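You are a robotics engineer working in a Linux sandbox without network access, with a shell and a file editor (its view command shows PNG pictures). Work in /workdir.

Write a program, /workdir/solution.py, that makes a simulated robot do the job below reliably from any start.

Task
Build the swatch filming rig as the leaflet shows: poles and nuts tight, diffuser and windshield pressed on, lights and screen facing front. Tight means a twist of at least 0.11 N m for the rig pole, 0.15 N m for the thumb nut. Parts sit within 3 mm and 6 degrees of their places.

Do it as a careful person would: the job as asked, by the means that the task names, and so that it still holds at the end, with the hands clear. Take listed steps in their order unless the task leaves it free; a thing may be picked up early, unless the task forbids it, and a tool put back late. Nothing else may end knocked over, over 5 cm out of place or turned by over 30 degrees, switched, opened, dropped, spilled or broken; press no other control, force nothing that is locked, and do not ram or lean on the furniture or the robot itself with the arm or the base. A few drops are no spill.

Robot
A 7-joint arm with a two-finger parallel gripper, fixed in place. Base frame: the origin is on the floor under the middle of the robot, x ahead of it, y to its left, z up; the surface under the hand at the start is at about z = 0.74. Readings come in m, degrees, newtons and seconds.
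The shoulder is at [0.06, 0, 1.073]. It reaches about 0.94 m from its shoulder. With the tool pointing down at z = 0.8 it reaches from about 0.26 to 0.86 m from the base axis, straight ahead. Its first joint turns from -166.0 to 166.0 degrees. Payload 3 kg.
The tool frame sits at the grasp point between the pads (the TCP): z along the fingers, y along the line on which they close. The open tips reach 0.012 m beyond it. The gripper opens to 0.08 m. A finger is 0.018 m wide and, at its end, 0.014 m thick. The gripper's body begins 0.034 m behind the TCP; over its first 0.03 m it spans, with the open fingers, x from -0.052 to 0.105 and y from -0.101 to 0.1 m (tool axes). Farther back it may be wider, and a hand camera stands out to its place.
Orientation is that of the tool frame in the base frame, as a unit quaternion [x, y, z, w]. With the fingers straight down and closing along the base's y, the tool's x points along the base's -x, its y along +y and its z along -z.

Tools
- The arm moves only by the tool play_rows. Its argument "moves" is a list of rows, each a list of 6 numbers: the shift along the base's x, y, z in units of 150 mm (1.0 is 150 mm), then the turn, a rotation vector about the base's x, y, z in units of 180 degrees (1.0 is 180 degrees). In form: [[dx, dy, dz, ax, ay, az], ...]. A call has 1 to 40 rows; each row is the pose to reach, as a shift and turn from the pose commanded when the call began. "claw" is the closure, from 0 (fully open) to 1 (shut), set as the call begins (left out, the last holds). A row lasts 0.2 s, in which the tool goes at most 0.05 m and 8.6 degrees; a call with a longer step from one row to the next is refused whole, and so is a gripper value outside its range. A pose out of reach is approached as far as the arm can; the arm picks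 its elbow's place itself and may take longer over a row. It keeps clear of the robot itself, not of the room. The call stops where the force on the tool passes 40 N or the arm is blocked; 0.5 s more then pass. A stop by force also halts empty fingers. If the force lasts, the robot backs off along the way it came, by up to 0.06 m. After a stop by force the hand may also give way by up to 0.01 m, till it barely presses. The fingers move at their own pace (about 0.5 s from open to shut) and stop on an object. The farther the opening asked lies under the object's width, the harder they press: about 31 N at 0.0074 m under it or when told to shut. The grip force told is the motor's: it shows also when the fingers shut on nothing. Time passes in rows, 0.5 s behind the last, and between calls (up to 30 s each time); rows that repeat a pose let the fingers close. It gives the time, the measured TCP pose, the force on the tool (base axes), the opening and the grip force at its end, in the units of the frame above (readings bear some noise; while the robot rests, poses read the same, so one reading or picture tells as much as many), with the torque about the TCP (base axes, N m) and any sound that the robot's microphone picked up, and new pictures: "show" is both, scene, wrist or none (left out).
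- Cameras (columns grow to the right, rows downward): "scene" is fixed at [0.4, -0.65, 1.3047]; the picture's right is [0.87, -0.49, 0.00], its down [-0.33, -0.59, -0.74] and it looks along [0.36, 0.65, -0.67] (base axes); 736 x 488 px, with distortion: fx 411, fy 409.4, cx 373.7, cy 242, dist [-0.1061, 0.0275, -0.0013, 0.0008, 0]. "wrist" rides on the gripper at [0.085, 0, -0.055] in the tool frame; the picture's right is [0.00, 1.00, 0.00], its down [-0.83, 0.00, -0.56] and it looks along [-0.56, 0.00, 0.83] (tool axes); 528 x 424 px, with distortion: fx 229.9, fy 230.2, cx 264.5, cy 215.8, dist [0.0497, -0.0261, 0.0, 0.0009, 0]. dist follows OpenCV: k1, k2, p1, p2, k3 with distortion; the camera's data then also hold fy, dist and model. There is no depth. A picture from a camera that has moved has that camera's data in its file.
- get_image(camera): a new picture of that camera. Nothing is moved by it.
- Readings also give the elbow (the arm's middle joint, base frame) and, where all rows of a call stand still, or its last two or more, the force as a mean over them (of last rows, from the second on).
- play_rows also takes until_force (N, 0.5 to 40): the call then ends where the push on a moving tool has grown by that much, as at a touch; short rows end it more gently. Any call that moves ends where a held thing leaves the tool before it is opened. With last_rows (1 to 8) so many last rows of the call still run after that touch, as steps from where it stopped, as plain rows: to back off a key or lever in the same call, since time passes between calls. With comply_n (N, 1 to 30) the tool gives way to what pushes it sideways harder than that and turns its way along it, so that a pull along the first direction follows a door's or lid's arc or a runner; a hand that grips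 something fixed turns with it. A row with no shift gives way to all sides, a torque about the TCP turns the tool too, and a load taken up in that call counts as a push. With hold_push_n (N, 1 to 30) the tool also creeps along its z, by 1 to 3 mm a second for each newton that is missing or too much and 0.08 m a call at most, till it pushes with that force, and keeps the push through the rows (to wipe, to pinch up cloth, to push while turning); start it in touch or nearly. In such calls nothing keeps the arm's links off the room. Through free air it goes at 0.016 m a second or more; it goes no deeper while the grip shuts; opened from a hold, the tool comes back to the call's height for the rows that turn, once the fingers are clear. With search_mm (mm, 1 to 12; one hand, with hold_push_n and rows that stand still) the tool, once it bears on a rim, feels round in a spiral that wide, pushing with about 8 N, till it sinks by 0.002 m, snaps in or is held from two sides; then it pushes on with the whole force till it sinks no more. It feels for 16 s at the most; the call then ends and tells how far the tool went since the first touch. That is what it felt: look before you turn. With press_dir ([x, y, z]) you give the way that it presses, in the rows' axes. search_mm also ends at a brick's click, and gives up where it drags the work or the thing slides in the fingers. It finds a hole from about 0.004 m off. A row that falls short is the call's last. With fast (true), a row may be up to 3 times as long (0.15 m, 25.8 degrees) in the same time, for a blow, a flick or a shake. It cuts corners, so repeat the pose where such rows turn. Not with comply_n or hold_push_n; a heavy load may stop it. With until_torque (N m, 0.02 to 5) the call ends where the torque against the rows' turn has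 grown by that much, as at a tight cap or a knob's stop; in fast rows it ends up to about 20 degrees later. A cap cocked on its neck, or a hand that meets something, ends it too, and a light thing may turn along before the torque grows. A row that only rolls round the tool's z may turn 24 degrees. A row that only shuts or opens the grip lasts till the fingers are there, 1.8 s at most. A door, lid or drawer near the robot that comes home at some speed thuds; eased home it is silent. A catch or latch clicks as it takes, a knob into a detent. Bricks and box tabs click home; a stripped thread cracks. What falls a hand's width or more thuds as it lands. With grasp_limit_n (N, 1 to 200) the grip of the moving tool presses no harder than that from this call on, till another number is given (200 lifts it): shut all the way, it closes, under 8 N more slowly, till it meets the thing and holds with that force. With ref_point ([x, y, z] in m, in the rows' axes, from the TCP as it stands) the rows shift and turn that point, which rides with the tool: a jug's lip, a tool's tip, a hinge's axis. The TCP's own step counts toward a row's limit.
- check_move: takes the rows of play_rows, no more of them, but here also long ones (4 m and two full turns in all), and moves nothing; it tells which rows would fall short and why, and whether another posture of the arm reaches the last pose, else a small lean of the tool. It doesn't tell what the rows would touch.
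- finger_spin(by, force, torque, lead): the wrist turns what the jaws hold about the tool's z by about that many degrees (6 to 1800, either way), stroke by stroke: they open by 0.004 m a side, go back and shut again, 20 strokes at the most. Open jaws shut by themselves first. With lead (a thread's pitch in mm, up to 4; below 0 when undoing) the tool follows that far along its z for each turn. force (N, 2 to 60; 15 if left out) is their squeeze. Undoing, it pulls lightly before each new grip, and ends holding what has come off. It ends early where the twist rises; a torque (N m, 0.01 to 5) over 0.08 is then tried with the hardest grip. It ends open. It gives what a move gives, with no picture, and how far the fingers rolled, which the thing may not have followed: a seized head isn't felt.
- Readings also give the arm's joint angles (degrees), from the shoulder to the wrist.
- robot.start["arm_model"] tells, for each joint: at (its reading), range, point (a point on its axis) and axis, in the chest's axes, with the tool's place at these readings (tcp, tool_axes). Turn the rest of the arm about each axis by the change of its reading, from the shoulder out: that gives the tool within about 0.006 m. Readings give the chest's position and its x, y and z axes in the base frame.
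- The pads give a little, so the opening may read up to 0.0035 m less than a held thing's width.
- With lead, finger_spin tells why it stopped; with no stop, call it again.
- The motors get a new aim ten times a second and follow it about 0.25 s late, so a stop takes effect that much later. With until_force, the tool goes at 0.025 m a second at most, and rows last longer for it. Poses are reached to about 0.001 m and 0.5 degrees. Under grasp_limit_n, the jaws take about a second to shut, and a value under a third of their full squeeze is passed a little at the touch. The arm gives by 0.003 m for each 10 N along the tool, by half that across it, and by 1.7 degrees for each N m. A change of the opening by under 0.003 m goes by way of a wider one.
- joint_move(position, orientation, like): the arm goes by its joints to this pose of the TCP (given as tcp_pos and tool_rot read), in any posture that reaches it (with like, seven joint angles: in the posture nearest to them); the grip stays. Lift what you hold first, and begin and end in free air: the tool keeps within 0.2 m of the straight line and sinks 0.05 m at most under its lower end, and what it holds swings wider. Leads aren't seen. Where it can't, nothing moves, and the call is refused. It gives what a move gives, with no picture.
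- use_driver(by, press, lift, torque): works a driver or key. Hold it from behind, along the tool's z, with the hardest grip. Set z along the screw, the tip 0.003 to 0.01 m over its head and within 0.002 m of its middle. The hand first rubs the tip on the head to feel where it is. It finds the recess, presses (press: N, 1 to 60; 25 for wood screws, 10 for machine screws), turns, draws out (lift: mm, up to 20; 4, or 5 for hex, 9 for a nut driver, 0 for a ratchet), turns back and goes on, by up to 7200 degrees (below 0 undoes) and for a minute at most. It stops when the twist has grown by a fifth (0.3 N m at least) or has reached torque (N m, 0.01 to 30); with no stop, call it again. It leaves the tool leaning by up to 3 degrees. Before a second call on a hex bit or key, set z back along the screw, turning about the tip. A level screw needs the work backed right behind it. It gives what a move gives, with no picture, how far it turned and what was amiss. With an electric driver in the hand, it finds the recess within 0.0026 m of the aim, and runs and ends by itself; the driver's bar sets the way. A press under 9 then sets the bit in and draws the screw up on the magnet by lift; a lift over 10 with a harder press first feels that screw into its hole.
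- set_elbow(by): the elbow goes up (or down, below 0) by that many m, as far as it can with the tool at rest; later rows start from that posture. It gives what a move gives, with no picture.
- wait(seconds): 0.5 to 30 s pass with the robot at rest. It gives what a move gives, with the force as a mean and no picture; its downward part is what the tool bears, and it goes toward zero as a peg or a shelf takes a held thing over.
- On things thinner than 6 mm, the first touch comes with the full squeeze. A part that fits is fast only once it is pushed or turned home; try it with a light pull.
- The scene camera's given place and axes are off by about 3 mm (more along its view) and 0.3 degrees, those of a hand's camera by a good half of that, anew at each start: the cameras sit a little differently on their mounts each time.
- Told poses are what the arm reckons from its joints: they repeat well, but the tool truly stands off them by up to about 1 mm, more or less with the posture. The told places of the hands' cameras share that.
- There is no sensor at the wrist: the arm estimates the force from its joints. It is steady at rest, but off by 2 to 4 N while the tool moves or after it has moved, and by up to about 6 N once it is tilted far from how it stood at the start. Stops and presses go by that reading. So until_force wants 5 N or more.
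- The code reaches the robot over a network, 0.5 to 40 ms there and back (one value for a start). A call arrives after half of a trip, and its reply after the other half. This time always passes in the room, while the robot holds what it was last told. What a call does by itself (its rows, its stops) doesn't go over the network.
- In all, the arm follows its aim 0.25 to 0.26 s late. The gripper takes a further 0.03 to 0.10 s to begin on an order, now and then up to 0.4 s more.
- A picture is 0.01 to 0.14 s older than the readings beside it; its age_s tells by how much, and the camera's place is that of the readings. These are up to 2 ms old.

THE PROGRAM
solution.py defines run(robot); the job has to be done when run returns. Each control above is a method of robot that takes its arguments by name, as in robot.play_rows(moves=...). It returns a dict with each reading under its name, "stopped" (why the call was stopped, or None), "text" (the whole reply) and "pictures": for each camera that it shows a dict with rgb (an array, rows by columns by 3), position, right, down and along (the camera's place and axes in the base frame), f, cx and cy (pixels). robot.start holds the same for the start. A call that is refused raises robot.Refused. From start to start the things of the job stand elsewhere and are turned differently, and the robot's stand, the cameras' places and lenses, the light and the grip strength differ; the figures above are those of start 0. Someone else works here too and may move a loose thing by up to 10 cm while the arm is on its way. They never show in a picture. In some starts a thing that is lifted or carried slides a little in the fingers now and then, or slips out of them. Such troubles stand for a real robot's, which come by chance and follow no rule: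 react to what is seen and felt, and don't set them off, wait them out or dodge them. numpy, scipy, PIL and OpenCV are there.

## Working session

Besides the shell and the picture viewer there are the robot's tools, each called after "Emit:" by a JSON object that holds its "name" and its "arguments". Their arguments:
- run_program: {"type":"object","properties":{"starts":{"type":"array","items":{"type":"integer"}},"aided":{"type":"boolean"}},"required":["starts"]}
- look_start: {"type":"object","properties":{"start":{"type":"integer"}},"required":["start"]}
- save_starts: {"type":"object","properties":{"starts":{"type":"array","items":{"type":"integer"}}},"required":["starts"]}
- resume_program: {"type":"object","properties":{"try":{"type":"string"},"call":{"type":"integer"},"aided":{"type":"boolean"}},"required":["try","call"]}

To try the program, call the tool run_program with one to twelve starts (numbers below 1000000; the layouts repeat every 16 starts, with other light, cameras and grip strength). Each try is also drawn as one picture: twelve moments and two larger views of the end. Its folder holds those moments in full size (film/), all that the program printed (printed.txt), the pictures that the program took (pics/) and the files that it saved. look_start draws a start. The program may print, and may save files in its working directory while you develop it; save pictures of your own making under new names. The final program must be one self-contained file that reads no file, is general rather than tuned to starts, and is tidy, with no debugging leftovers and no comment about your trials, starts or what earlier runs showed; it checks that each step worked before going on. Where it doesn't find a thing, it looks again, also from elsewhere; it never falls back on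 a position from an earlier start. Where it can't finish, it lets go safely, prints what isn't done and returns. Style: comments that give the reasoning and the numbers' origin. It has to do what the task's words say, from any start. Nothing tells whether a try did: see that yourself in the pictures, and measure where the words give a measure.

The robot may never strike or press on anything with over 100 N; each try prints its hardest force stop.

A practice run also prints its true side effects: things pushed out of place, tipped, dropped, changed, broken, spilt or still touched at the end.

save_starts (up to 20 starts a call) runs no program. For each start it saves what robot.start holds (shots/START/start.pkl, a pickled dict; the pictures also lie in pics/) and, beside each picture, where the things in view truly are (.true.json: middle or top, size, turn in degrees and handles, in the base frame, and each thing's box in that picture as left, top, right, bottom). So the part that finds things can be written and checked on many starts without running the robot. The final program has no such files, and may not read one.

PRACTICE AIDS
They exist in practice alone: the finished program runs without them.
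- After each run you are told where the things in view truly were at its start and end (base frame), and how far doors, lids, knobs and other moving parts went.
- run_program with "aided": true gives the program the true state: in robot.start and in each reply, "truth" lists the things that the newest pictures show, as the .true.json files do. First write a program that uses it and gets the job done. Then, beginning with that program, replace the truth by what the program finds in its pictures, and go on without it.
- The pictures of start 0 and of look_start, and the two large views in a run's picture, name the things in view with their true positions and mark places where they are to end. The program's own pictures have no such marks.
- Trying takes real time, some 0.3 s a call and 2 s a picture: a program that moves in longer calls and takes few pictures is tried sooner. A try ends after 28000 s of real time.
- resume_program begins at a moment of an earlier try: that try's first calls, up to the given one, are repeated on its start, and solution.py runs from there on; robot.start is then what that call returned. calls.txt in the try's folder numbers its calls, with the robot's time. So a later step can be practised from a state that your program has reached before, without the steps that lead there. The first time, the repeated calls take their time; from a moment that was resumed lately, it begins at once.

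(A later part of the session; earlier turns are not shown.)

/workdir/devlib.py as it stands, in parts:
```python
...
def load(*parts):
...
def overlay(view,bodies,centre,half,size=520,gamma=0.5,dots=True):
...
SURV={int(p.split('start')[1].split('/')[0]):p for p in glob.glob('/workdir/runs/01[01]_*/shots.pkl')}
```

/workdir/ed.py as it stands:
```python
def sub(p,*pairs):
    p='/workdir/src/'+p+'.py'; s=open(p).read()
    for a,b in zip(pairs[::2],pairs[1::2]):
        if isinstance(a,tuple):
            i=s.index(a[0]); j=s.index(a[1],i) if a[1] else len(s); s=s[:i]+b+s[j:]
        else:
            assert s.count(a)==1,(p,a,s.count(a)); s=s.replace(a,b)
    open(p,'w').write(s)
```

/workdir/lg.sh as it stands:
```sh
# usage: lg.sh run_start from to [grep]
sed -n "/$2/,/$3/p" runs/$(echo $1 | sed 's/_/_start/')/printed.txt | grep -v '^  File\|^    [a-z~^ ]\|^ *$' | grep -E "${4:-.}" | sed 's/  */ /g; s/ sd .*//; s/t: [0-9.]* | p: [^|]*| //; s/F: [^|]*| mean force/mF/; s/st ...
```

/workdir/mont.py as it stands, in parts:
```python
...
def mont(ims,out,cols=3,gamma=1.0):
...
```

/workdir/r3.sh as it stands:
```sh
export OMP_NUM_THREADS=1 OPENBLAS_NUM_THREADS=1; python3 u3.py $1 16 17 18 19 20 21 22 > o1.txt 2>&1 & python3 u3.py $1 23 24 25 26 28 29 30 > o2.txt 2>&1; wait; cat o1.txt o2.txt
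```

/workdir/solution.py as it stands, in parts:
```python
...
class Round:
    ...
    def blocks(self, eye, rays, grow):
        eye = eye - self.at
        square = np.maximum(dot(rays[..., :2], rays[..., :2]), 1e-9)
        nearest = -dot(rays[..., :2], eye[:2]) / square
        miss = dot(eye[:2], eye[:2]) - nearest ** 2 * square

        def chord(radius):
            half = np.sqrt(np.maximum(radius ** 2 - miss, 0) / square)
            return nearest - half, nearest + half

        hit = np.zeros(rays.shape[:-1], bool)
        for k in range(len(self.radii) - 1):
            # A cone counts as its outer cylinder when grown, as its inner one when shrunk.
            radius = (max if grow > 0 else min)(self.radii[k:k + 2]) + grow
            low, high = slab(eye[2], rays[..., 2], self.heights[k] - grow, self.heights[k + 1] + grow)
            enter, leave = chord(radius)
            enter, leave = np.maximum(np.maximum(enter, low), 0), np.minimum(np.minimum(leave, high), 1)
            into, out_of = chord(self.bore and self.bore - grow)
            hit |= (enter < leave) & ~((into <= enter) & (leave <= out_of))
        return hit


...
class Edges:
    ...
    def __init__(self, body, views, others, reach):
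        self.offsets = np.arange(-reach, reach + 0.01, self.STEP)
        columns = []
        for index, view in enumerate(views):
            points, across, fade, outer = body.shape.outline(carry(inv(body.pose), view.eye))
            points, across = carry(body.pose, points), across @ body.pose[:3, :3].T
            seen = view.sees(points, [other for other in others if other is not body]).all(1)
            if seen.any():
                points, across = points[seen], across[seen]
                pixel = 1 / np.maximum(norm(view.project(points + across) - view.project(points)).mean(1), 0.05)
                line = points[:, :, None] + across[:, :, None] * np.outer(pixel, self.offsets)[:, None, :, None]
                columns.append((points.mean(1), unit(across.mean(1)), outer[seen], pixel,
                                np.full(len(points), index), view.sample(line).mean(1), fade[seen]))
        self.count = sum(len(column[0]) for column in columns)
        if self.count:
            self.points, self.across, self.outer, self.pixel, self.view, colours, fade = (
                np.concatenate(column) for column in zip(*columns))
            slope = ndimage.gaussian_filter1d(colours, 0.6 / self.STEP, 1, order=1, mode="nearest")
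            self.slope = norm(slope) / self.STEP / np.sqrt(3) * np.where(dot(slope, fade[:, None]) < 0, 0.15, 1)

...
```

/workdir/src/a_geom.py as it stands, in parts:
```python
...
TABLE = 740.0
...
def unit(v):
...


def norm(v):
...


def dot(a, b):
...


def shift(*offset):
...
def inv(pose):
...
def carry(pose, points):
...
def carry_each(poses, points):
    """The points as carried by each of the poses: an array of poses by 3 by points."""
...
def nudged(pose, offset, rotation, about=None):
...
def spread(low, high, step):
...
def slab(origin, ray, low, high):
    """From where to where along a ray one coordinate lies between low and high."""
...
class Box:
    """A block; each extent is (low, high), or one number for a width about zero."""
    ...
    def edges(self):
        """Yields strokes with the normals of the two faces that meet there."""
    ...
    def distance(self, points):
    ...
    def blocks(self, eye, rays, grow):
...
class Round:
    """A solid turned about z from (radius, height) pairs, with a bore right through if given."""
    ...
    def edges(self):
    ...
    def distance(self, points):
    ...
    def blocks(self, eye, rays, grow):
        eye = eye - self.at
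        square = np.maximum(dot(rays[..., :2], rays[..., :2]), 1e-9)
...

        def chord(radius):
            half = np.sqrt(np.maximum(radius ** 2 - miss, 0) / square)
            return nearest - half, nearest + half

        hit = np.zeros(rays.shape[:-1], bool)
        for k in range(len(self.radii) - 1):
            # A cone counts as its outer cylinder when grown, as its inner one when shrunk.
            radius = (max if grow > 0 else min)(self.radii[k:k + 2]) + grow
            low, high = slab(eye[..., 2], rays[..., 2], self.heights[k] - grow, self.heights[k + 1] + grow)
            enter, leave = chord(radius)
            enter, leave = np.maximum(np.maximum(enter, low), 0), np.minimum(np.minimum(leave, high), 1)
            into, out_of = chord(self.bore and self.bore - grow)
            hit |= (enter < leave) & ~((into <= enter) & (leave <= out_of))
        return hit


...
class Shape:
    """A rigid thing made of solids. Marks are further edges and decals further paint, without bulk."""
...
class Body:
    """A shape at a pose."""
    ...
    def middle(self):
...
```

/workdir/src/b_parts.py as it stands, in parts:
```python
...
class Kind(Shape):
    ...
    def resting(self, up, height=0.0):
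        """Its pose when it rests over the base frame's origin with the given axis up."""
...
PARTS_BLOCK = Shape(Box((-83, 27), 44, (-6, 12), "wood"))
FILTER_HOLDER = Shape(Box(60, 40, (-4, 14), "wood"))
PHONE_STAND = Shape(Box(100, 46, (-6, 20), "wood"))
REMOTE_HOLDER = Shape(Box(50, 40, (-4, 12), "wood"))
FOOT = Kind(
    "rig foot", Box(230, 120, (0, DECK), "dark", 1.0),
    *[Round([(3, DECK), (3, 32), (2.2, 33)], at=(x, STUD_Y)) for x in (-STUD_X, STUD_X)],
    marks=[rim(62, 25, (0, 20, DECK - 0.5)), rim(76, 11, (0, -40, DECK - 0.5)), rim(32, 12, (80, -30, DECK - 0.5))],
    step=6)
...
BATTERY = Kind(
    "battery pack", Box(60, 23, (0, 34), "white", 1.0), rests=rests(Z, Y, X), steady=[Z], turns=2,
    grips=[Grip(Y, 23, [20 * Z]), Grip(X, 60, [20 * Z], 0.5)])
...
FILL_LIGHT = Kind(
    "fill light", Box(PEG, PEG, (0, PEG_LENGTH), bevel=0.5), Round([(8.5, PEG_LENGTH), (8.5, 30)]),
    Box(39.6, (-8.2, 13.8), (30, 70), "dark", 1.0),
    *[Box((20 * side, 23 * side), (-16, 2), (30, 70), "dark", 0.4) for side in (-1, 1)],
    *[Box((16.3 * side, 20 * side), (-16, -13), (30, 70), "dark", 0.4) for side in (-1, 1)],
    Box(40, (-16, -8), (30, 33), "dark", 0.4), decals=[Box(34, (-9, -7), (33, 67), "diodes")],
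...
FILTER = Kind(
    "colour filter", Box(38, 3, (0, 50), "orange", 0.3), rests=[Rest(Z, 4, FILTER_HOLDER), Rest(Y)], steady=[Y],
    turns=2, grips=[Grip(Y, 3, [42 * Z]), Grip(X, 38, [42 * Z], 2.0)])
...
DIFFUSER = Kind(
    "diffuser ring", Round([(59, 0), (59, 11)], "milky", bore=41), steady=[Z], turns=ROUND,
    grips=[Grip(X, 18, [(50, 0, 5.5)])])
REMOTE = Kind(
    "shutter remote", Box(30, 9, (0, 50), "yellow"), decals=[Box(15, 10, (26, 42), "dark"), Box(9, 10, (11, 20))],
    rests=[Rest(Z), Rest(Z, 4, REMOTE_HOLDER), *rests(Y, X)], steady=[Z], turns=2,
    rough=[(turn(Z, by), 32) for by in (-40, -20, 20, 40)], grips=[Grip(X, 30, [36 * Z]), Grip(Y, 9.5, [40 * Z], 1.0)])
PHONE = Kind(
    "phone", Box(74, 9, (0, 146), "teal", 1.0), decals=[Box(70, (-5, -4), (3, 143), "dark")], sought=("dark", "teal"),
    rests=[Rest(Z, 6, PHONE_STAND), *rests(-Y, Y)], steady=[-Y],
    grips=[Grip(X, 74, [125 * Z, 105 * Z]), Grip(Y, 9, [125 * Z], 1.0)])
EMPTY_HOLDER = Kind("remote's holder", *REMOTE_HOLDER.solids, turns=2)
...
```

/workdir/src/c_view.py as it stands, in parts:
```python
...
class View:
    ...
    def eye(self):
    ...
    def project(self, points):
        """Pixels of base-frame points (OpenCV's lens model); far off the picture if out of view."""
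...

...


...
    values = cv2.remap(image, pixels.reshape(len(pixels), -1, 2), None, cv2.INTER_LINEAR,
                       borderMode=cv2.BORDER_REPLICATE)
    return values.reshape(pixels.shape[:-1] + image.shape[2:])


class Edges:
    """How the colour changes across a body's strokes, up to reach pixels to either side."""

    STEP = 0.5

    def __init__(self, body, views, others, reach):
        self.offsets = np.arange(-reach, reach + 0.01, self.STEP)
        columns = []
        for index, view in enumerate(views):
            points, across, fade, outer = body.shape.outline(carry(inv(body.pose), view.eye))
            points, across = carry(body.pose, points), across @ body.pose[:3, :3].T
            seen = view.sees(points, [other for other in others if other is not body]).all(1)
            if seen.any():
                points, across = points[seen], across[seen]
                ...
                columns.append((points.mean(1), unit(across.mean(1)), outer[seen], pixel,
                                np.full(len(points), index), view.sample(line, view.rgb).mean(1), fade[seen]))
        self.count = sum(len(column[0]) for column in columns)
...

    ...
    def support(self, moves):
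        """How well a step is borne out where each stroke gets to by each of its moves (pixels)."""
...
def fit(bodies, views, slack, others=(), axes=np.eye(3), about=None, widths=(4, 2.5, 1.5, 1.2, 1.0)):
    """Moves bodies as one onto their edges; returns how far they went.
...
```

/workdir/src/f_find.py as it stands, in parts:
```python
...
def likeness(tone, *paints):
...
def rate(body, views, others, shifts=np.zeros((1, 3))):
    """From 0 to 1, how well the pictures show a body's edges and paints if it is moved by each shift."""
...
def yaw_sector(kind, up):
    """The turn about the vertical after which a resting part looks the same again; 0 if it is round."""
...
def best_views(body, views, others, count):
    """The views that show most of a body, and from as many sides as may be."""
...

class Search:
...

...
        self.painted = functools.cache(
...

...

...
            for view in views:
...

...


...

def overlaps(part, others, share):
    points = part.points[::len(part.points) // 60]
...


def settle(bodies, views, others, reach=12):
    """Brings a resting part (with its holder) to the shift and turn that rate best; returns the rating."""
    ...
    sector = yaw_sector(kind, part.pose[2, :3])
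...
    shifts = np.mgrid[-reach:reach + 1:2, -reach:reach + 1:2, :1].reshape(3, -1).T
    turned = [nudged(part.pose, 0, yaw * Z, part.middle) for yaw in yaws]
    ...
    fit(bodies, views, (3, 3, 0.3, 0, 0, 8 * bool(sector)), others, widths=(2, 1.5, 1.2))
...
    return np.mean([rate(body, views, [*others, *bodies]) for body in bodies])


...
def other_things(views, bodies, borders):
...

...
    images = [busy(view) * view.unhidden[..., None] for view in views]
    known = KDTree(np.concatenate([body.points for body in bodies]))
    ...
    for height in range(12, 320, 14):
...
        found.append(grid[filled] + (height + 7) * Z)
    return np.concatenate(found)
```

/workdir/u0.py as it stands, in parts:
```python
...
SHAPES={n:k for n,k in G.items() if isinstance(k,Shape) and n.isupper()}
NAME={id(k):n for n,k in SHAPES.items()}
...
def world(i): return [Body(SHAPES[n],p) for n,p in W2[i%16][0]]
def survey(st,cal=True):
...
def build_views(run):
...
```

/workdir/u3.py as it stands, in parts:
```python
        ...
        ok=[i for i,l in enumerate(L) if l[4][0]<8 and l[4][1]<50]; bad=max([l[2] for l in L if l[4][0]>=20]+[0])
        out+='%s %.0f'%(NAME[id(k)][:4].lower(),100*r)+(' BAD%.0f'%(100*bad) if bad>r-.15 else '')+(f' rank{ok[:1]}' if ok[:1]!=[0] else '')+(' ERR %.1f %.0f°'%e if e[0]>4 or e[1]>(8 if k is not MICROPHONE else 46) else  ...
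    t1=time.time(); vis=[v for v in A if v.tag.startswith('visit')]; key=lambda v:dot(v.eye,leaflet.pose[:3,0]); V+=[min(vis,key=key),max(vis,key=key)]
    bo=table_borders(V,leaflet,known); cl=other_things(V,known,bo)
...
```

```bash
cd /workdir; python3 - <<'E'
from ed import sub
sub('a_geom','''        nearest = -dot(rays[..., :2], eye[:2]) / square
        miss = dot(eye[:2], eye[:2]) - nearest ** 2 * square''','''        nearest = -dot(rays[..., :2], eye[..., :2]) / square
        miss = norm(eye[..., :2]) ** 2 - nearest ** 2 * square''','slab(eye[2], rays[..., 2]','slab(eye[..., 2], rays[..., 2]')
sub('f_find',('class Search:','def overlaps'),'''class Search:
    """Looks for parts on a stretch of the table, in several pictures at once."""

    def __init__(self, views, centre, reach, borders=()):
        self.views, self.borders, self.grid = views, borders, table_grid(centre, reach)
        self.painted = functools.cache(
            lambda view, paints: np.dstack([likeness(view.tone, *paints) * view.unhidden, view.unhidden]))

    def spots(self, part, others):
        """Yields places where the pictures agree on a patch of a part's paint, of about its size."""
        height = np.median(part.points[np.isin(part.shape.paints, part.shape.sought), 2]) - TABLE
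        points, size = self.grid + height * Z, min(part.shape.radius, 60)
        alike, shown = sum(view.sample(points, self.painted(view, part.shape.sought)) for view in self.views).T
        share = (alike / (shown + 0.7)).T ** 2
        for other in others:
            near = norm(points - other.middle) < other.shape.radius + 8
            share[near] *= other.distance(points[near]) > 8
        patch = ndimage.gaussian_filter(share, size / 3 / CELL) - ndimage.gaussian_filter(share, 1.5 * size / CELL)
        patch *= within(self.borders, points, 10)
        enough = max(patch.max() / 6, 0.003)
        while patch.max() > enough:
            spot = points[np.unravel_index(patch.argmax(), patch.shape)]
            yield spot * (X + Y)
            patch[norm(points - spot) < max(0.7 * part.shape.radius, 28)] = 0

    def guess(self, shapes, pose, others):
        """The turn and shift of a pose in which the shapes' outlines hold most of their paint, and its score."""
        part = Body(shapes[0], pose)
        step = max(part.shape.radius / 9, 4)
        shifts = step * np.mgrid[-5:6, -5:6, :1].reshape(3, -1).T
        poses = np.array([nudged(pose, 0, yaw * Z, part.middle)
                          for yaw in spread(0, yaw_sector(part.shape, pose[2, :3]), 12)[:-1]])
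        views, scores = best_views(part, self.views, others, 6), []
        for shape in shapes:
            points, a, b = shape.edges[:3, ::len(shape.edges[0]) // 40 + 1, 1]
            some = slice(None, None, len(shape.points) // 24 + 1)
            probes = np.r_[points + 1.2 * step * unit(a + b), (shape.points + 1.2 * step * shape.normals)[some],
                           (shape.points - 1.5 * shape.normals)[some]]
            sums = np.zeros((len(shifts), len(poses), 2, 2))
            for view in views:
                eyes = carry_each(inv(poses), view.eye[None]).transpose(0, 2, 1)
                inside, hidden = (one.blocks(eyes, 2 * probes - eyes, 0) for one in (shape, part.shape))
                sides = np.stack([inside, ~inside], 1) & ((shape is part.shape) | ~hidden[:, None])
                moves = view.project(part.middle + shifts) - view.project(part.middle)
                pixels = view.project(carry_each(poses, probes).transpose(0, 2, 1)) + moves[:, None, None]
                sums += sides.astype(np.float32) @ read_off(self.painted(view, shape.sought), pixels)
            scores.append(sums[..., 0] / (sums[..., 1] + 20) @ [1, -1])
        by, which = np.unravel_index(np.argmax(np.mean(scores, 0)), scores[0].shape)
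        return np.mean(scores, 0).max(), shift(shifts[by]) @ poses[which]

    def find(self, kind, others):
        """The best sighting of a part that is none of the others: its rating, the part and any holder."""
        best, found = 0.0, []
        for rest in kind.rests:
            # Once it is seen for sure, the other ways of resting need only be tried on that spot.
            sure, shapes = best > SURE, [kind] + [rest.holder] * bool(rest.holder)
            pose = kind.resting(rest.up, rest.height)
            spots = [found[0].middle * (X + Y)] if sure else itertools.islice(self.spots(Body(kind, pose), others), 12)
            guesses = [self.guess(shapes, shift(spot) @ pose, others) for spot in spots]
            guesses = [guess for guess in guesses if not overlaps(Body(kind, guess[1]), others, 0.25)]
            for count, (self.score, pose) in enumerate(sorted(guesses, key=lambda guess: -guess[0])):
                if count >= (2 if best > SURE else 5):
                    break
                bodies = [Body(shape, pose) for shape in shapes]
                rating = settle(bodies, best_views(bodies[0], self.views, others, 5), others)
                self.log(kind, rest, pose, bodies, rating)
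                if rating > best + 0.03 * sure and not overlaps(bodies[0], others, 0.1):
                    best, found = rating, bodies
        return best, found


def table_grid(centre, reach):
    steps = np.arange(-reach, reach + 1, CELL)
    return np.dstack(np.meshgrid(centre[0] + steps, centre[1] + steps, [TABLE], indexing="ij"))


def within(borders, points, margin):
    return np.all([points @ normal < offset - margin for normal, offset in [*borders, (-Z, 0)]], 0)


''',('    yaws = spread(0, sector, min(400','    shifts = np.mgrid[-reach'),'''    step = min(350 / kind.radius, 12)
    yaws = [end + by * step for end in (0, 180)[:1 + (sector == 360)] for by in range(-2, 3)] if sector else [0]
''','reach=16','reach=12','''    part.options = [ratings[:len(yaws) // 4 + 1].max(), ratings[len(yaws) // 4:].max()]
''','''    part.options = ratings.reshape(1 + (sector == 360), -1).max(1)
''',('    grid = np.dstack(np.meshgrid(np.arange(-300','    images = [busy'),'''    grid = table_grid((400, 0), 1000)[::2, ::2]
    on_table = within(borders, grid, 30)
''',('        points = np.r_[grid[cells]','        found.append(grid[filled]'),'''        points = grid + height * Z
        taken, shown = np.moveaxis(sum(view.sample(points, image) for view, image in zip(views, images)), 2, 0)
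        filled = on_table & ndimage.binary_dilation(filled, iterations=2) & (taken > 0.6 * shown + 0.6)
        filled[filled] = known.query(points[filled], distance_upper_bound=20)[0] > 15
''','''        cells = on_table & ndimage.binary_dilation(filled, iterations=2)
''','')
sub('c_view',('    def sample(self, points','class Edges'),'''    def sample(self, points, image):
        return read_off(image, self.project(points))


def read_off(image, pixels):
    values = cv2.remap(image, pixels.reshape(len(pixels), -1, 2), None, cv2.INTER_LINEAR,
                       borderMode=cv2.BORDER_REPLICATE)
    return values.reshape(pixels.shape[:-1] + image.shape[2:])


''','view.sample(line).mean(1)','view.sample(line, view.rgb).mean(1)')
s=open('u3.py').read()
s=s.replace("+', '\n","+(' flip%.0f'%(100*np.ptp(bs[0].options)) if bs and k in(FOOT,PHONE,FILL_LIGHT) and np.ptp(bs[0].options)<.1 else '')+', '\n").replace("bad>.36","bad>r-.15")
open('u3.py','w').write(s)
E
sh r3.sh x
```

```text
16: foot 76 flip5, leaf 74, bar 71, ring 66, phon 54 ERR 4.2 0°, fill 38 BAD38 rank[] ERR 274.3 157°, filt 41, nut 72, nut 72, wind 71, micr 71, remo 56, empt 59, diff 68, batt 43 BAD43, pole 78, pole 75,  47s 2s [(90, 209), (-180, 505), (-90, 587)] 6252
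17: foot 75 flip7, leaf 72 BAD72 rank[] ERR 44.7 1°, bar 71 ERR 1.3 180°, ring 63, phon 50, fill 24 BAD24 rank[] ERR 200.1 166° flip5, filt 42, nut 66, nut 65, wind 59, micr 66, remo 42 BAD36 ERR 3.6 20°, empt 57, diff 64, batt 51, pole 69, pole 68,  41s 1s [(90, 222), (-180, 582), (-90, 575)] 4624
18: foot 68 flip4, leaf 60, bar 62, ring 57 BAD50, phon 47, fill 26 BAD26 rank[] ERR 31.0 119° flip5, filt 46, nut 65, nut 65, wind 67, micr 60, remo 45, empt 46 BAD46 rank[] ERR 264.9 1°, diff 47 BAD47 rank[] ERR 422.4 5°, batt 48, pole 69, pole 59,  51s 2s [(90, 214), (-180, 545), (-90, 579)] 5235
19: foot 77 flip10, leaf 26 BAD26 rank[] ERR 28.7 31°, bar 69, ring 65 BAD56 rank[1], phon 48 BAD34, fill 31 BAD31 rank[] ERR 230.6 90° flip8, filt 51, nut 70, nut 68, wind 76, micr 58, remo 51, empt 55, diff 71, batt 50 BAD50 ERR 405.3 88°, pole 67, pole 64,  37s 2s [] 23061
20: foot 72 flip8, leaf 72 ERR 4.5 0°, bar 71, ring 63, phon 60, fill 62, filt 52, nut 69, nut 67, wind 66, micr 60, remo 55, empt 50, diff 63, batt 51 BAD51 rank[1] ERR 653.4 94°, pole 74, pole 42 BAD42 rank[] ERR 427.1 90°,  32s 2s [(90, 213), (-180, 541)] 19827
21: foot 72 flip8, leaf 73, bar 64, ring 57 BAD51, phon 29 BAD29 rank[] ERR 26.2 1°, fill 59, filt 50, nut 63, nut 60, wind 70, micr 61, remo 47, empt 54, diff 50 BAD50 rank[] ERR 374.1 1°, batt 47 BAD47 ERR 569.3 114°, pole 65, pole 63 rank[1],  40s 2s [(90, 237), (-180, 505), (-90, 578)] 7031
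22: foot 70 flip6, leaf 73, bar 75, ring 65, phon 35 BAD35 rank[] ERR 658.6 167° flip0, fill 67, filt 55, nut 77, nut 71, wind 70, micr 71, remo 59, empt 59, diff 64, batt 58 BAD58 ERR 574.0 92°, pole 71, pole 31 BAD31 rank[] ERR 13.7 2°,  35s 2s [(90, 224), (-180, 531)] 4951
23: foot 76 flip7, leaf 70, bar 75, ring 67 BAD53, phon 53 ERR 5.1 1°, fill 65, filt 57, nut 72, nut 69, wind 72, micr 55 rank[1], remo 56, empt 58, diff 69 rank[2], batt 46 BAD45, pole 76, pole 69,  34s 2s [(90, 212), (-180, 524), (-90, 580)] 7225
24: foot 76 flip5, leaf 73, bar 76, ring 68, phon 43 BAD32 flip7, fill 70, filt 57, nut 81, nut 78, wind 70, micr 71, remo 58, empt 61, diff 66, batt 54, pole 74, pole 76 rank[3],  34s 1s [(90, 251), (-180, 429)] 15679
25: foot 70 flip8, leaf 73 rank[2], bar 68, ring 64, phon 50, fill 66, filt 42, nut 67, nut 62, wind 66, micr 68, remo 51 BAD40, empt 54, diff 66, batt 50, pole 43 BAD33 rank[1], pole 47 BAD47 rank[] ERR 456.3 90°,  35s 2s [(90, 211), (-180, 561)] 6903
26: foot 69 flip7, leaf 34 BAD34 rank[] ERR 277.2 174°, bar 64, ring 60, phon 50, fill 29 BAD29 rank[] ERR 282.1 175°, filt 50, nut 60, nut 60, wind 66, micr 62, remo 42, empt 54, diff 65, batt 44 BAD41, pole 69, pole 61,  45s 1s [] 40750
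28: foot 73 flip8, leaf 78, bar 73, ring 64, phon 26 BAD26 rank[] ERR 184.7 27° flip2, fill 38 BAD38 rank[] ERR 235.7 130°, filt 53, nut 66, nut 65, wind 75, micr 69, remo 51, empt 58, diff 42 BAD42 rank[] ERR 512.6 7°, batt 50 BAD44, pole 73, pole 72,  43s 2s [(90, 206), (-180, 525), (-90, 578)] 3594
29: foot 75 flip7, leaf 33 BAD26 ERR 5.1 8°, bar 70, ring 65 BAD62, phon 36 BAD36 rank[] ERR 694.6 169° flip0, fill 67, filt 48, nut 67, nut 66, wind 68, micr 70, remo 54, empt 61, diff 65, batt 48 BAD42, pole 73, pole 68,  42s 2s [] 18154
30: foot 74 flip8, leaf 73, bar 66, ring 61 BAD52, phon 34 BAD28 rank[1] flip7, fill 60, filt 51, nut 67, nut 53, wind 66, micr 67, remo 49 ERR 2.1 12°, empt 50, diff 68 rank[2], batt 54, pole 72, pole 67,  31s 1s [(90, 213), (-180, 542), (-90, 584)] 3512
```

```bash
cd /workdir; cat > u4.py <<'E'
from u0 import *
ims=[]
for st in (23,16):
  V=survey(st)[1:]; B=world(st)
  F=[Body(SHAPES[n],p) for n,p in pickle.load(open(f'/tmp/found{st}.pkl','rb'))[0]]
  B=[b for b in B if b.shape is not REMOTE_HOLDER]+[b for b in F if b.shape is EMPTY_HOLDER]
  for ks in((PHONE,PHONE_STAND),(FILTER,FILTER_HOLDER),(FILL_LIGHT,PARTS_BLOCK),(EMPTY_HOLDER,),(BATTERY,)):
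    bs=[b for k in ks for b in B if b.shape is k]; W=best_views(bs[0],V,[o for o in B if o not in bs],8)
    for b in bs: print(st,NAME[id(b.shape)],rate(b,W,B),fit([b],W,(3,3,2,3,3,5),B,b.pose[:3,:3]),rate(b,W,B))
    if st==23: ims+=[overlay(v,bs,bs[0].middle-10*Z,bs[0].shape.radius+25,480) for v in W[:2]]
mont(ims,'pics/a.png',4)
E
python3 u4.py
```

```text
23 PHONE [0.42] [ 1.59  0.24 -0.76 -0.89 -0.04  3.43] [0.51]
23 PHONE_STAND [0.36] [ 0.98 -4.62  0.55  2.15  0.17 -0.24] [0.67]
23 FILTER [0.48] [ 1.43 -1.24 -0.9   0.03 -1.69  0.05] [0.66]
23 FILTER_HOLDER [0.45] [ 1.11 -0.01  0.26 -1.29  0.28  0.44] [0.48]
23 FILL_LIGHT [0.47] [ 1.13 -0.77  0.26  0.59 -0.79 -0.63] [0.59]
23 PARTS_BLOCK [0.55] [ 1.15 -0.78 -0.12 -0.2   0.52  0.2 ] [0.63]
23 EMPTY_HOLDER [0.53] [ 0.79 -0.38  0.16  0.93 -0.1  -0.3 ] [0.54]
23 BATTERY [0.44] [ 1.92 -0.15 -1.98 -0.27  0.43  0.73] [0.47]
16 PHONE [0.43] [ 1.92  1.15 -1.22 -0.35  0.4   3.71] [0.55]
16 PHONE_STAND [0.46] [ 1.16 -4.77  0.21  2.09  0.66  0.31] [0.73]
16 FILTER [0.51] [ 0.29 -1.23 -0.75 -0.76  0.08 -0.08] [0.61]
16 FILTER_HOLDER [0.54] [ 0.38 -0.96 -0.14  0.55  0.87  0.1 ] [0.62]
16 FILL_LIGHT [0.57] [ 1.04 -0.3   0.21  0.24 -0.46  0.12] [0.65]
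16 PARTS_BLOCK [0.57] [ 0.73 -0.72  0.29 -0.64  0.02  0.33] [0.64]
16 EMPTY_HOLDER [0.59] [-0.31  0.13  0.17  0.25 -1.39 -0.41] [0.59]
16 BATTERY [0.39] [-1.81 -0.44 -1.47 -0.78 -1.22  0.52] [0.42]
```

View /workdir/pics/a.png

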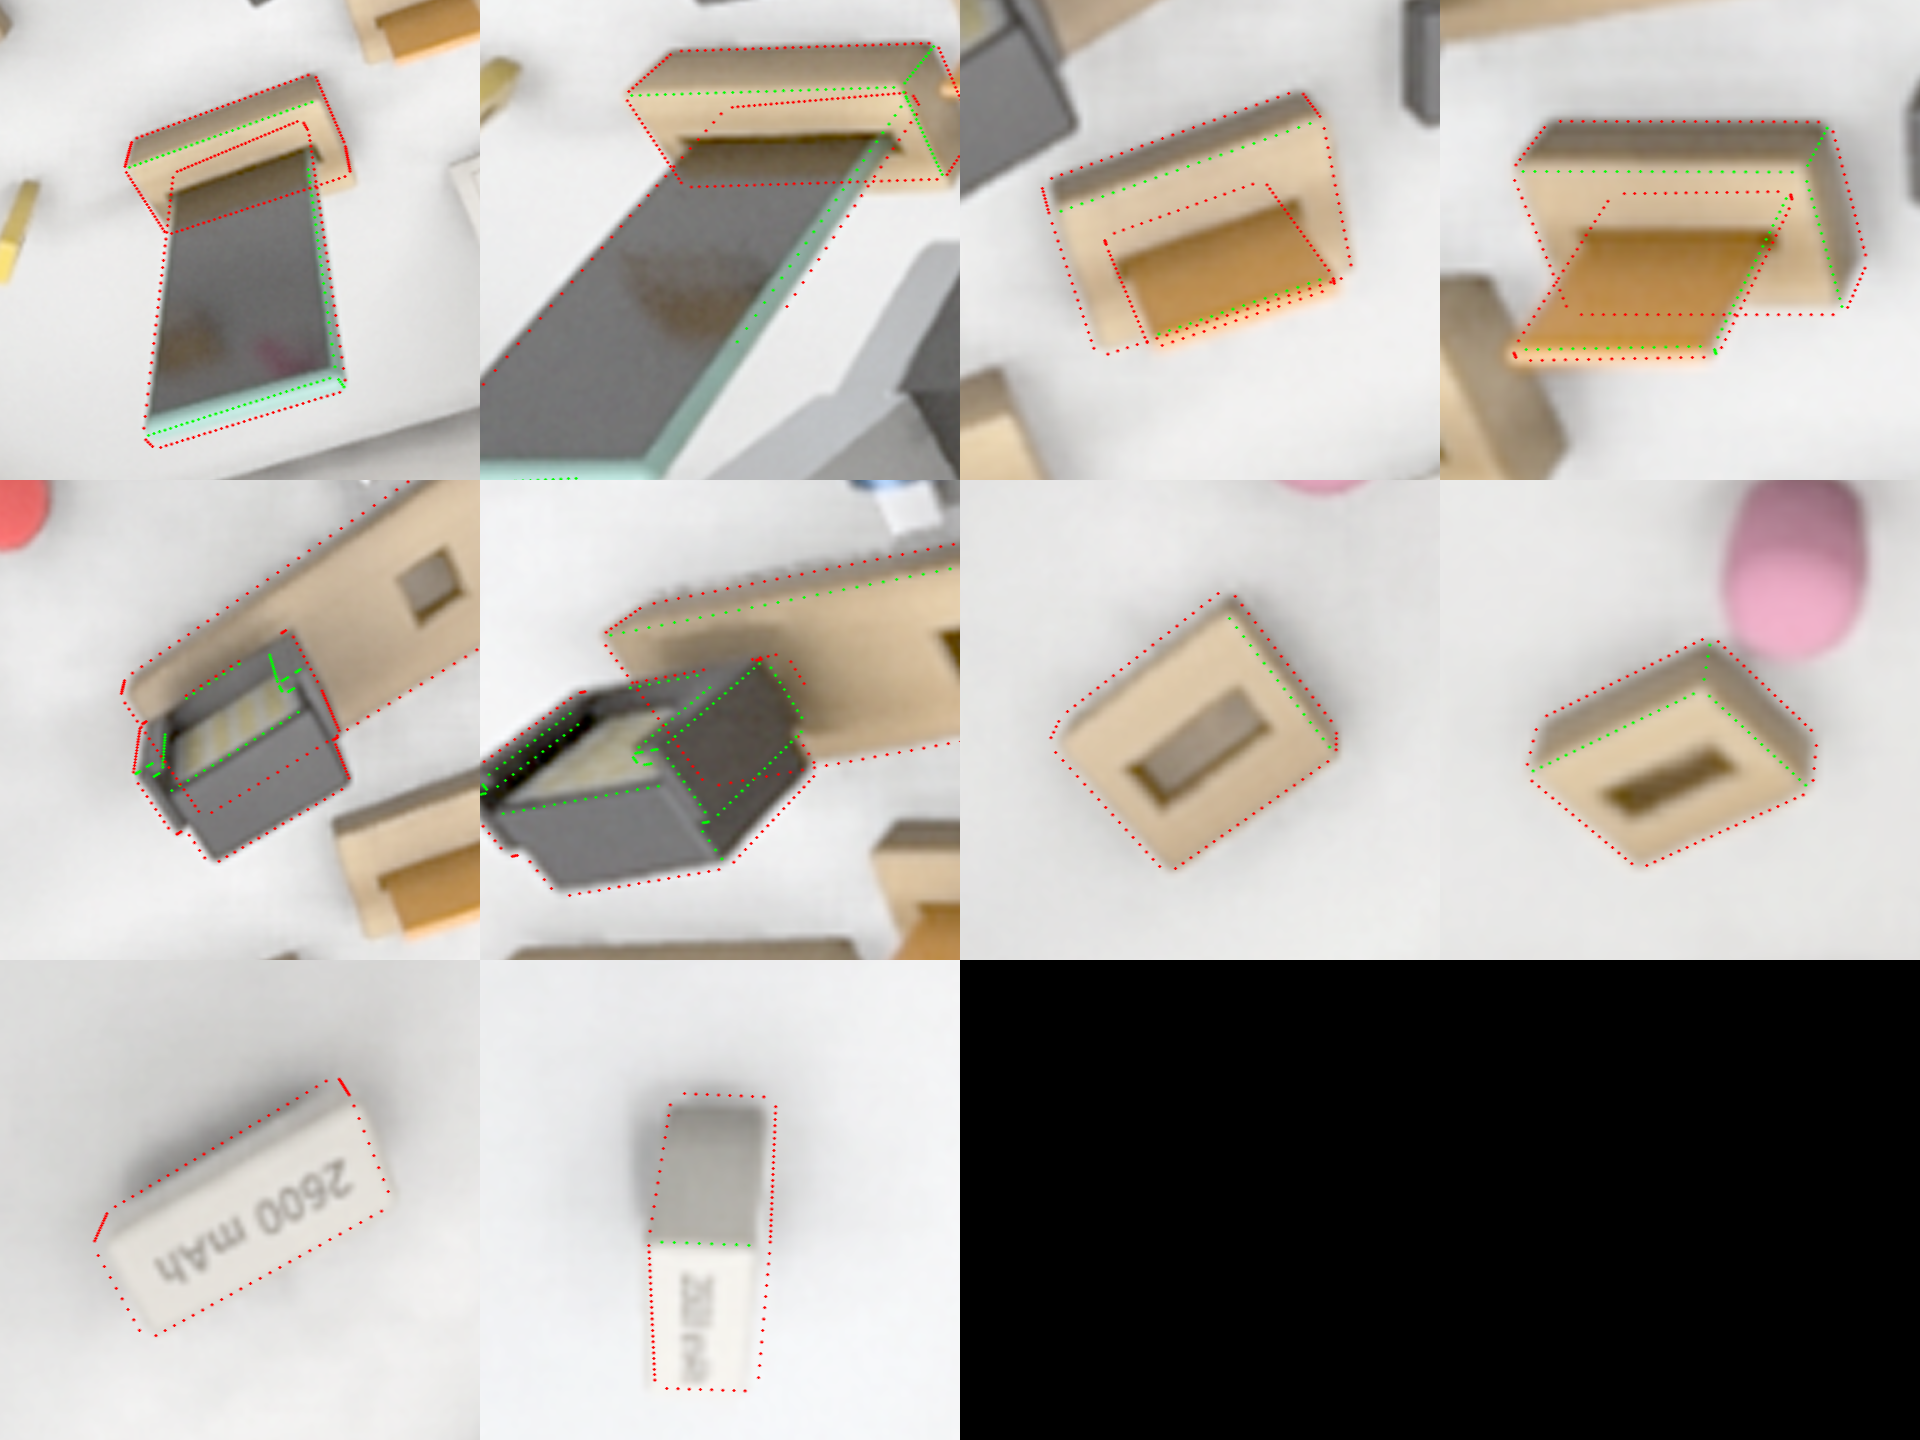

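```bash
cd /workdir; cat > u5.py <<'E'
from u0 import *
cases={}
for st in sorted(SURV)[int(sys.argv[1])::2]:
  V=survey(st)[1:]; B=world(st)
  for b in B:
    if b.shape in(PHONE,PHONE_STAND,FILTER_HOLDER,PARTS_BLOCK,BATTERY,REMOTE,DIFFUSER,REMOTE_HOLDER):
        O=[o for o in B if o is not b]; cases.setdefault(b.shape,[]).append((b.pose,best_views(b,V,O,5),[o for o in O if norm(o.middle-b.middle)<200]))
for r in('015_2','015_4','015_13')[int(sys.argv[1])::2]:
    V=build_views(r)
    for k in(BATTERY,REMOTE,DIFFUSER,PHONE):
        W=[v for v in V if not v.held for b in v.bodies if b.shape is k and norm(b.middle-v.eye)<230 and b.middle[2]<830 and norm(b.middle-v.bodies[0].middle)>100]
        if W:
            b=[b for b in W[-1].bodies if b.shape is k][0]; O=[o for o in W[-1].bodies if o is not b]; cases[k].append((b.pose,W[-4:],O))
sh=np.mgrid[-2:2.1:.5,-2:2.1:.5,:1].reshape(3,-1).T
for k,C in cases.items():
    s=k.solids[0]
    if k is DIFFUSER: p=np.array([59,41,11,.4]); mk=lambda p:Shape(Round([(p[0],0),(p[0],p[2])],s.paint,bore=p[1],bevel=p[3]),step=8)
    else: p=np.array([*2*s.half[:2],s.high[2],s.bevel]); mk=lambda p:Shape(Box(s.middle[0]+np.array([-.5,.5])*p[0],p[1],(s.low[2],p[2]),s.paint,p[3]),step=8)
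    def f(p):
        S=mk(p); t=0
        for pose,W,O in C:
            e=Edges(Body(S,pose),W,O,7)
            if e.count: w=np.where(e.outer,1,.3); t+=(w@e.support(e.across@sh.T/e.pixel[:,None])/w.sum()).max()
        return t/len(C)
    p0=p.copy(); best=b0=f(p)
    for st in(2,1,.5):
        for i in range(4):
            for d in(st,-st):
                while 1:
                    q=p.copy(); q[i]+=d*(.4 if i==3 else 1); v=f(q) if q[3]>=0 else 0
                    if v>best+1e-3: best,p=v,q
                    else: break
    print(NAME[id(k)],len(C),p0,p,'%.2f %.2f'%(b0,best),flush=True)
E
export OMP_NUM_THREADS=1 OPENBLAS_NUM_THREADS=1; python3 u5.py 0 > o1.txt 2>&1 & python3 u5.py 1 > o2.txt 2>&1; wait; sort o1.txt o2.txt
```

```text
BATTERY 8 [60. 23. 34.  1.] [58.  21.5 33.5  0.2] 0.55 0.60
BATTERY 9 [60. 23. 34.  1.] [59.5 24.  32.   3.4] 0.56 0.66
DIFFUSER 8 [59.  41.  11.   0.4] [58.5 40.5 12.   0.8] 0.69 0.70
DIFFUSER 9 [59.  41.  11.   0.4] [59.  40.5 12.   1.2] 0.68 0.69
FILTER_HOLDER 7 [60.  40.  14.   0.8] [60.  39.5 15.   2.6] 0.81 0.88
FILTER_HOLDER 7 [60.  40.  14.   0.8] [60.  40.  16.   3.2] 0.80 0.89
PARTS_BLOCK 7 [110.   44.   12.    0.8] [109.5  44.   13.    2. ] 0.79 0.81
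PARTS_BLOCK 7 [110.   44.   12.    0.8] [109.5  44.   13.    2.2] 0.79 0.82
PHONE 8 [ 74.   9. 146.   1.] [ 70.    9.  146.5   1.2] 0.61 0.76
PHONE 9 [ 74.   9. 146.   1.] [ 70.    9.  145.5   0.6] 0.65 0.77
PHONE_STAND 7 [100.   46.   20.    0.8] [100.   56.   21.    2.4] 0.59 0.88
PHONE_STAND 7 [100.   46.   20.    0.8] [100.   56.5  21.    3. ] 0.63 0.89
REMOTE 8 [30.   9.  50.   0.8] [29.  10.  50.5  2.6] 0.74 0.87
REMOTE 9 [30.   9.  50.   0.8] [29.   9.5 50.5  1.6] 0.74 0.78
REMOTE_HOLDER 4 [50.  40.  12.   0.8] [48.5 39.  12.   0.4] 0.79 0.82
REMOTE_HOLDER 5 [50.  40.  12.   0.8] [50.  40.  12.   1.6] 0.83 0.85
```

```bash
cd /workdir; sh lg.sh 015_2 "STEP phone" XXX . 190 | head -30; sh lg.sh 015_2 "STEP batt" "STEP left" . 190 | head -16; cat > u4.py <<'E'
from u0 import *
V=build_views('015_2'); ims=[]
for v in V[-5:]:
    b=v.held or [b for b in v.bodies if b.shape is PHONE][0]
    ims.append(overlay(v,[b],carry(b.pose,(0,0,120)),70,560))
mont(ims,'pics/a.png',3)
E
python3 u4.py
```

```text
STEP phone 455 1101.8 16:49:55
 pick phone 455 cost 2.0 tilt 60 w 74 [ 0. -5.6 126.5] [ 28. 75. -22. 51. -42. -4. -116.] False 16:49:56
 travel 1 legs [838.7 367.14 966.36] [26.7 55.2 -2.2 57. 0.5 42.6 90.5]
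 fit ['PHONE'] 1 [ 0.24 -1.4 -0.04 -0. 0. 2.51]
 travel 1 legs [871.99 330.31 934.96] [ 30.6 61.7 -23.4 65.6 -50.8 -9.1 -110.1]
 fit ['PHONE'] 2 [ 0.46 -0.58 -0.12 -0. -0. -0.35]
 fit ['PHONE'] 3 [ 0.14 -0. -0.11 -0. -0. 0.02]
 fit ['PHONE'] 4 [-0.03 0.09 -0.15 -0. 0. -0.22]
 look 468 held true-est (tool axes) [ 0.08 -0.79 -0.7 ] tilt 0 est 0 gap 73.8
 fit ['PHONE'] 1 [-0.65 -0.02 0.02 0.09 0.09 -0. ]
Traceback (most recent call last):
Refused: it found no way there; nothing moved
STEP battery pack 16 25.0 16:36:14
 pick battery pack 16 cost 0.2 tilt 15 w 23 [-0.78 0. 28.9 ] [ 11. 67. -1. 57. -16. 61. -67.] False 16:36:16
 travel 1 legs [812.74 97.64 817.5 ] [ 9.2 56.8 -2.6 68.3 2.8 55. -174. ]
 fit ['BATTERY'] 1 [-0.16 0.76 0.06 -0. -0. 0.05]
 travel 1 legs [816.34 103.99 843.1 ] [ 11.8 59. -1.4 59.9 -14.7 65.8 -68.4]
 fit ['BATTERY'] 2 [-0.05 -0.17 0.02 0. -0. -1.09]
 fit ['BATTERY'] 3 [-0.49 0.24 -0.15 0. -0. 1.36]
 fit ['BATTERY'] 4 [-0.08 0.71 -0.39 -0. -0. -0.16]
 look 29 held true-est (tool axes) [ 1.62 -0.19 -0.05] tilt 0 est 0 gap 22.5
 fit ['BATTERY'] 1 [-0.62 0.17 0.48 0.07 0.08 -0.03]
 travel 3 legs [487.48 360.81 837.85] [ 39.7 28.9 1.1 112.8 -3.3 53.4 -5.9]
 look 34 held true-est (tool axes) [ 1.53 -0.23 -0.28] tilt 0 est 0 gap 22.5
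 look 36 held true-est (tool axes) [1.07 0.54 0.43] tilt 0 est 0 gap 22.5
 fit ['BATTERY'] 1 [-0.46 0.11 0.44 0.01 0.06 0.06]
 fit ['BATTERY'] 1 [-0.76 0.08 0.71 -0.02 0.51 0.13]
 fit ['FOOT'] 6 [ 0.2 0.25 -0.05 -0. 0. -0.05]
```

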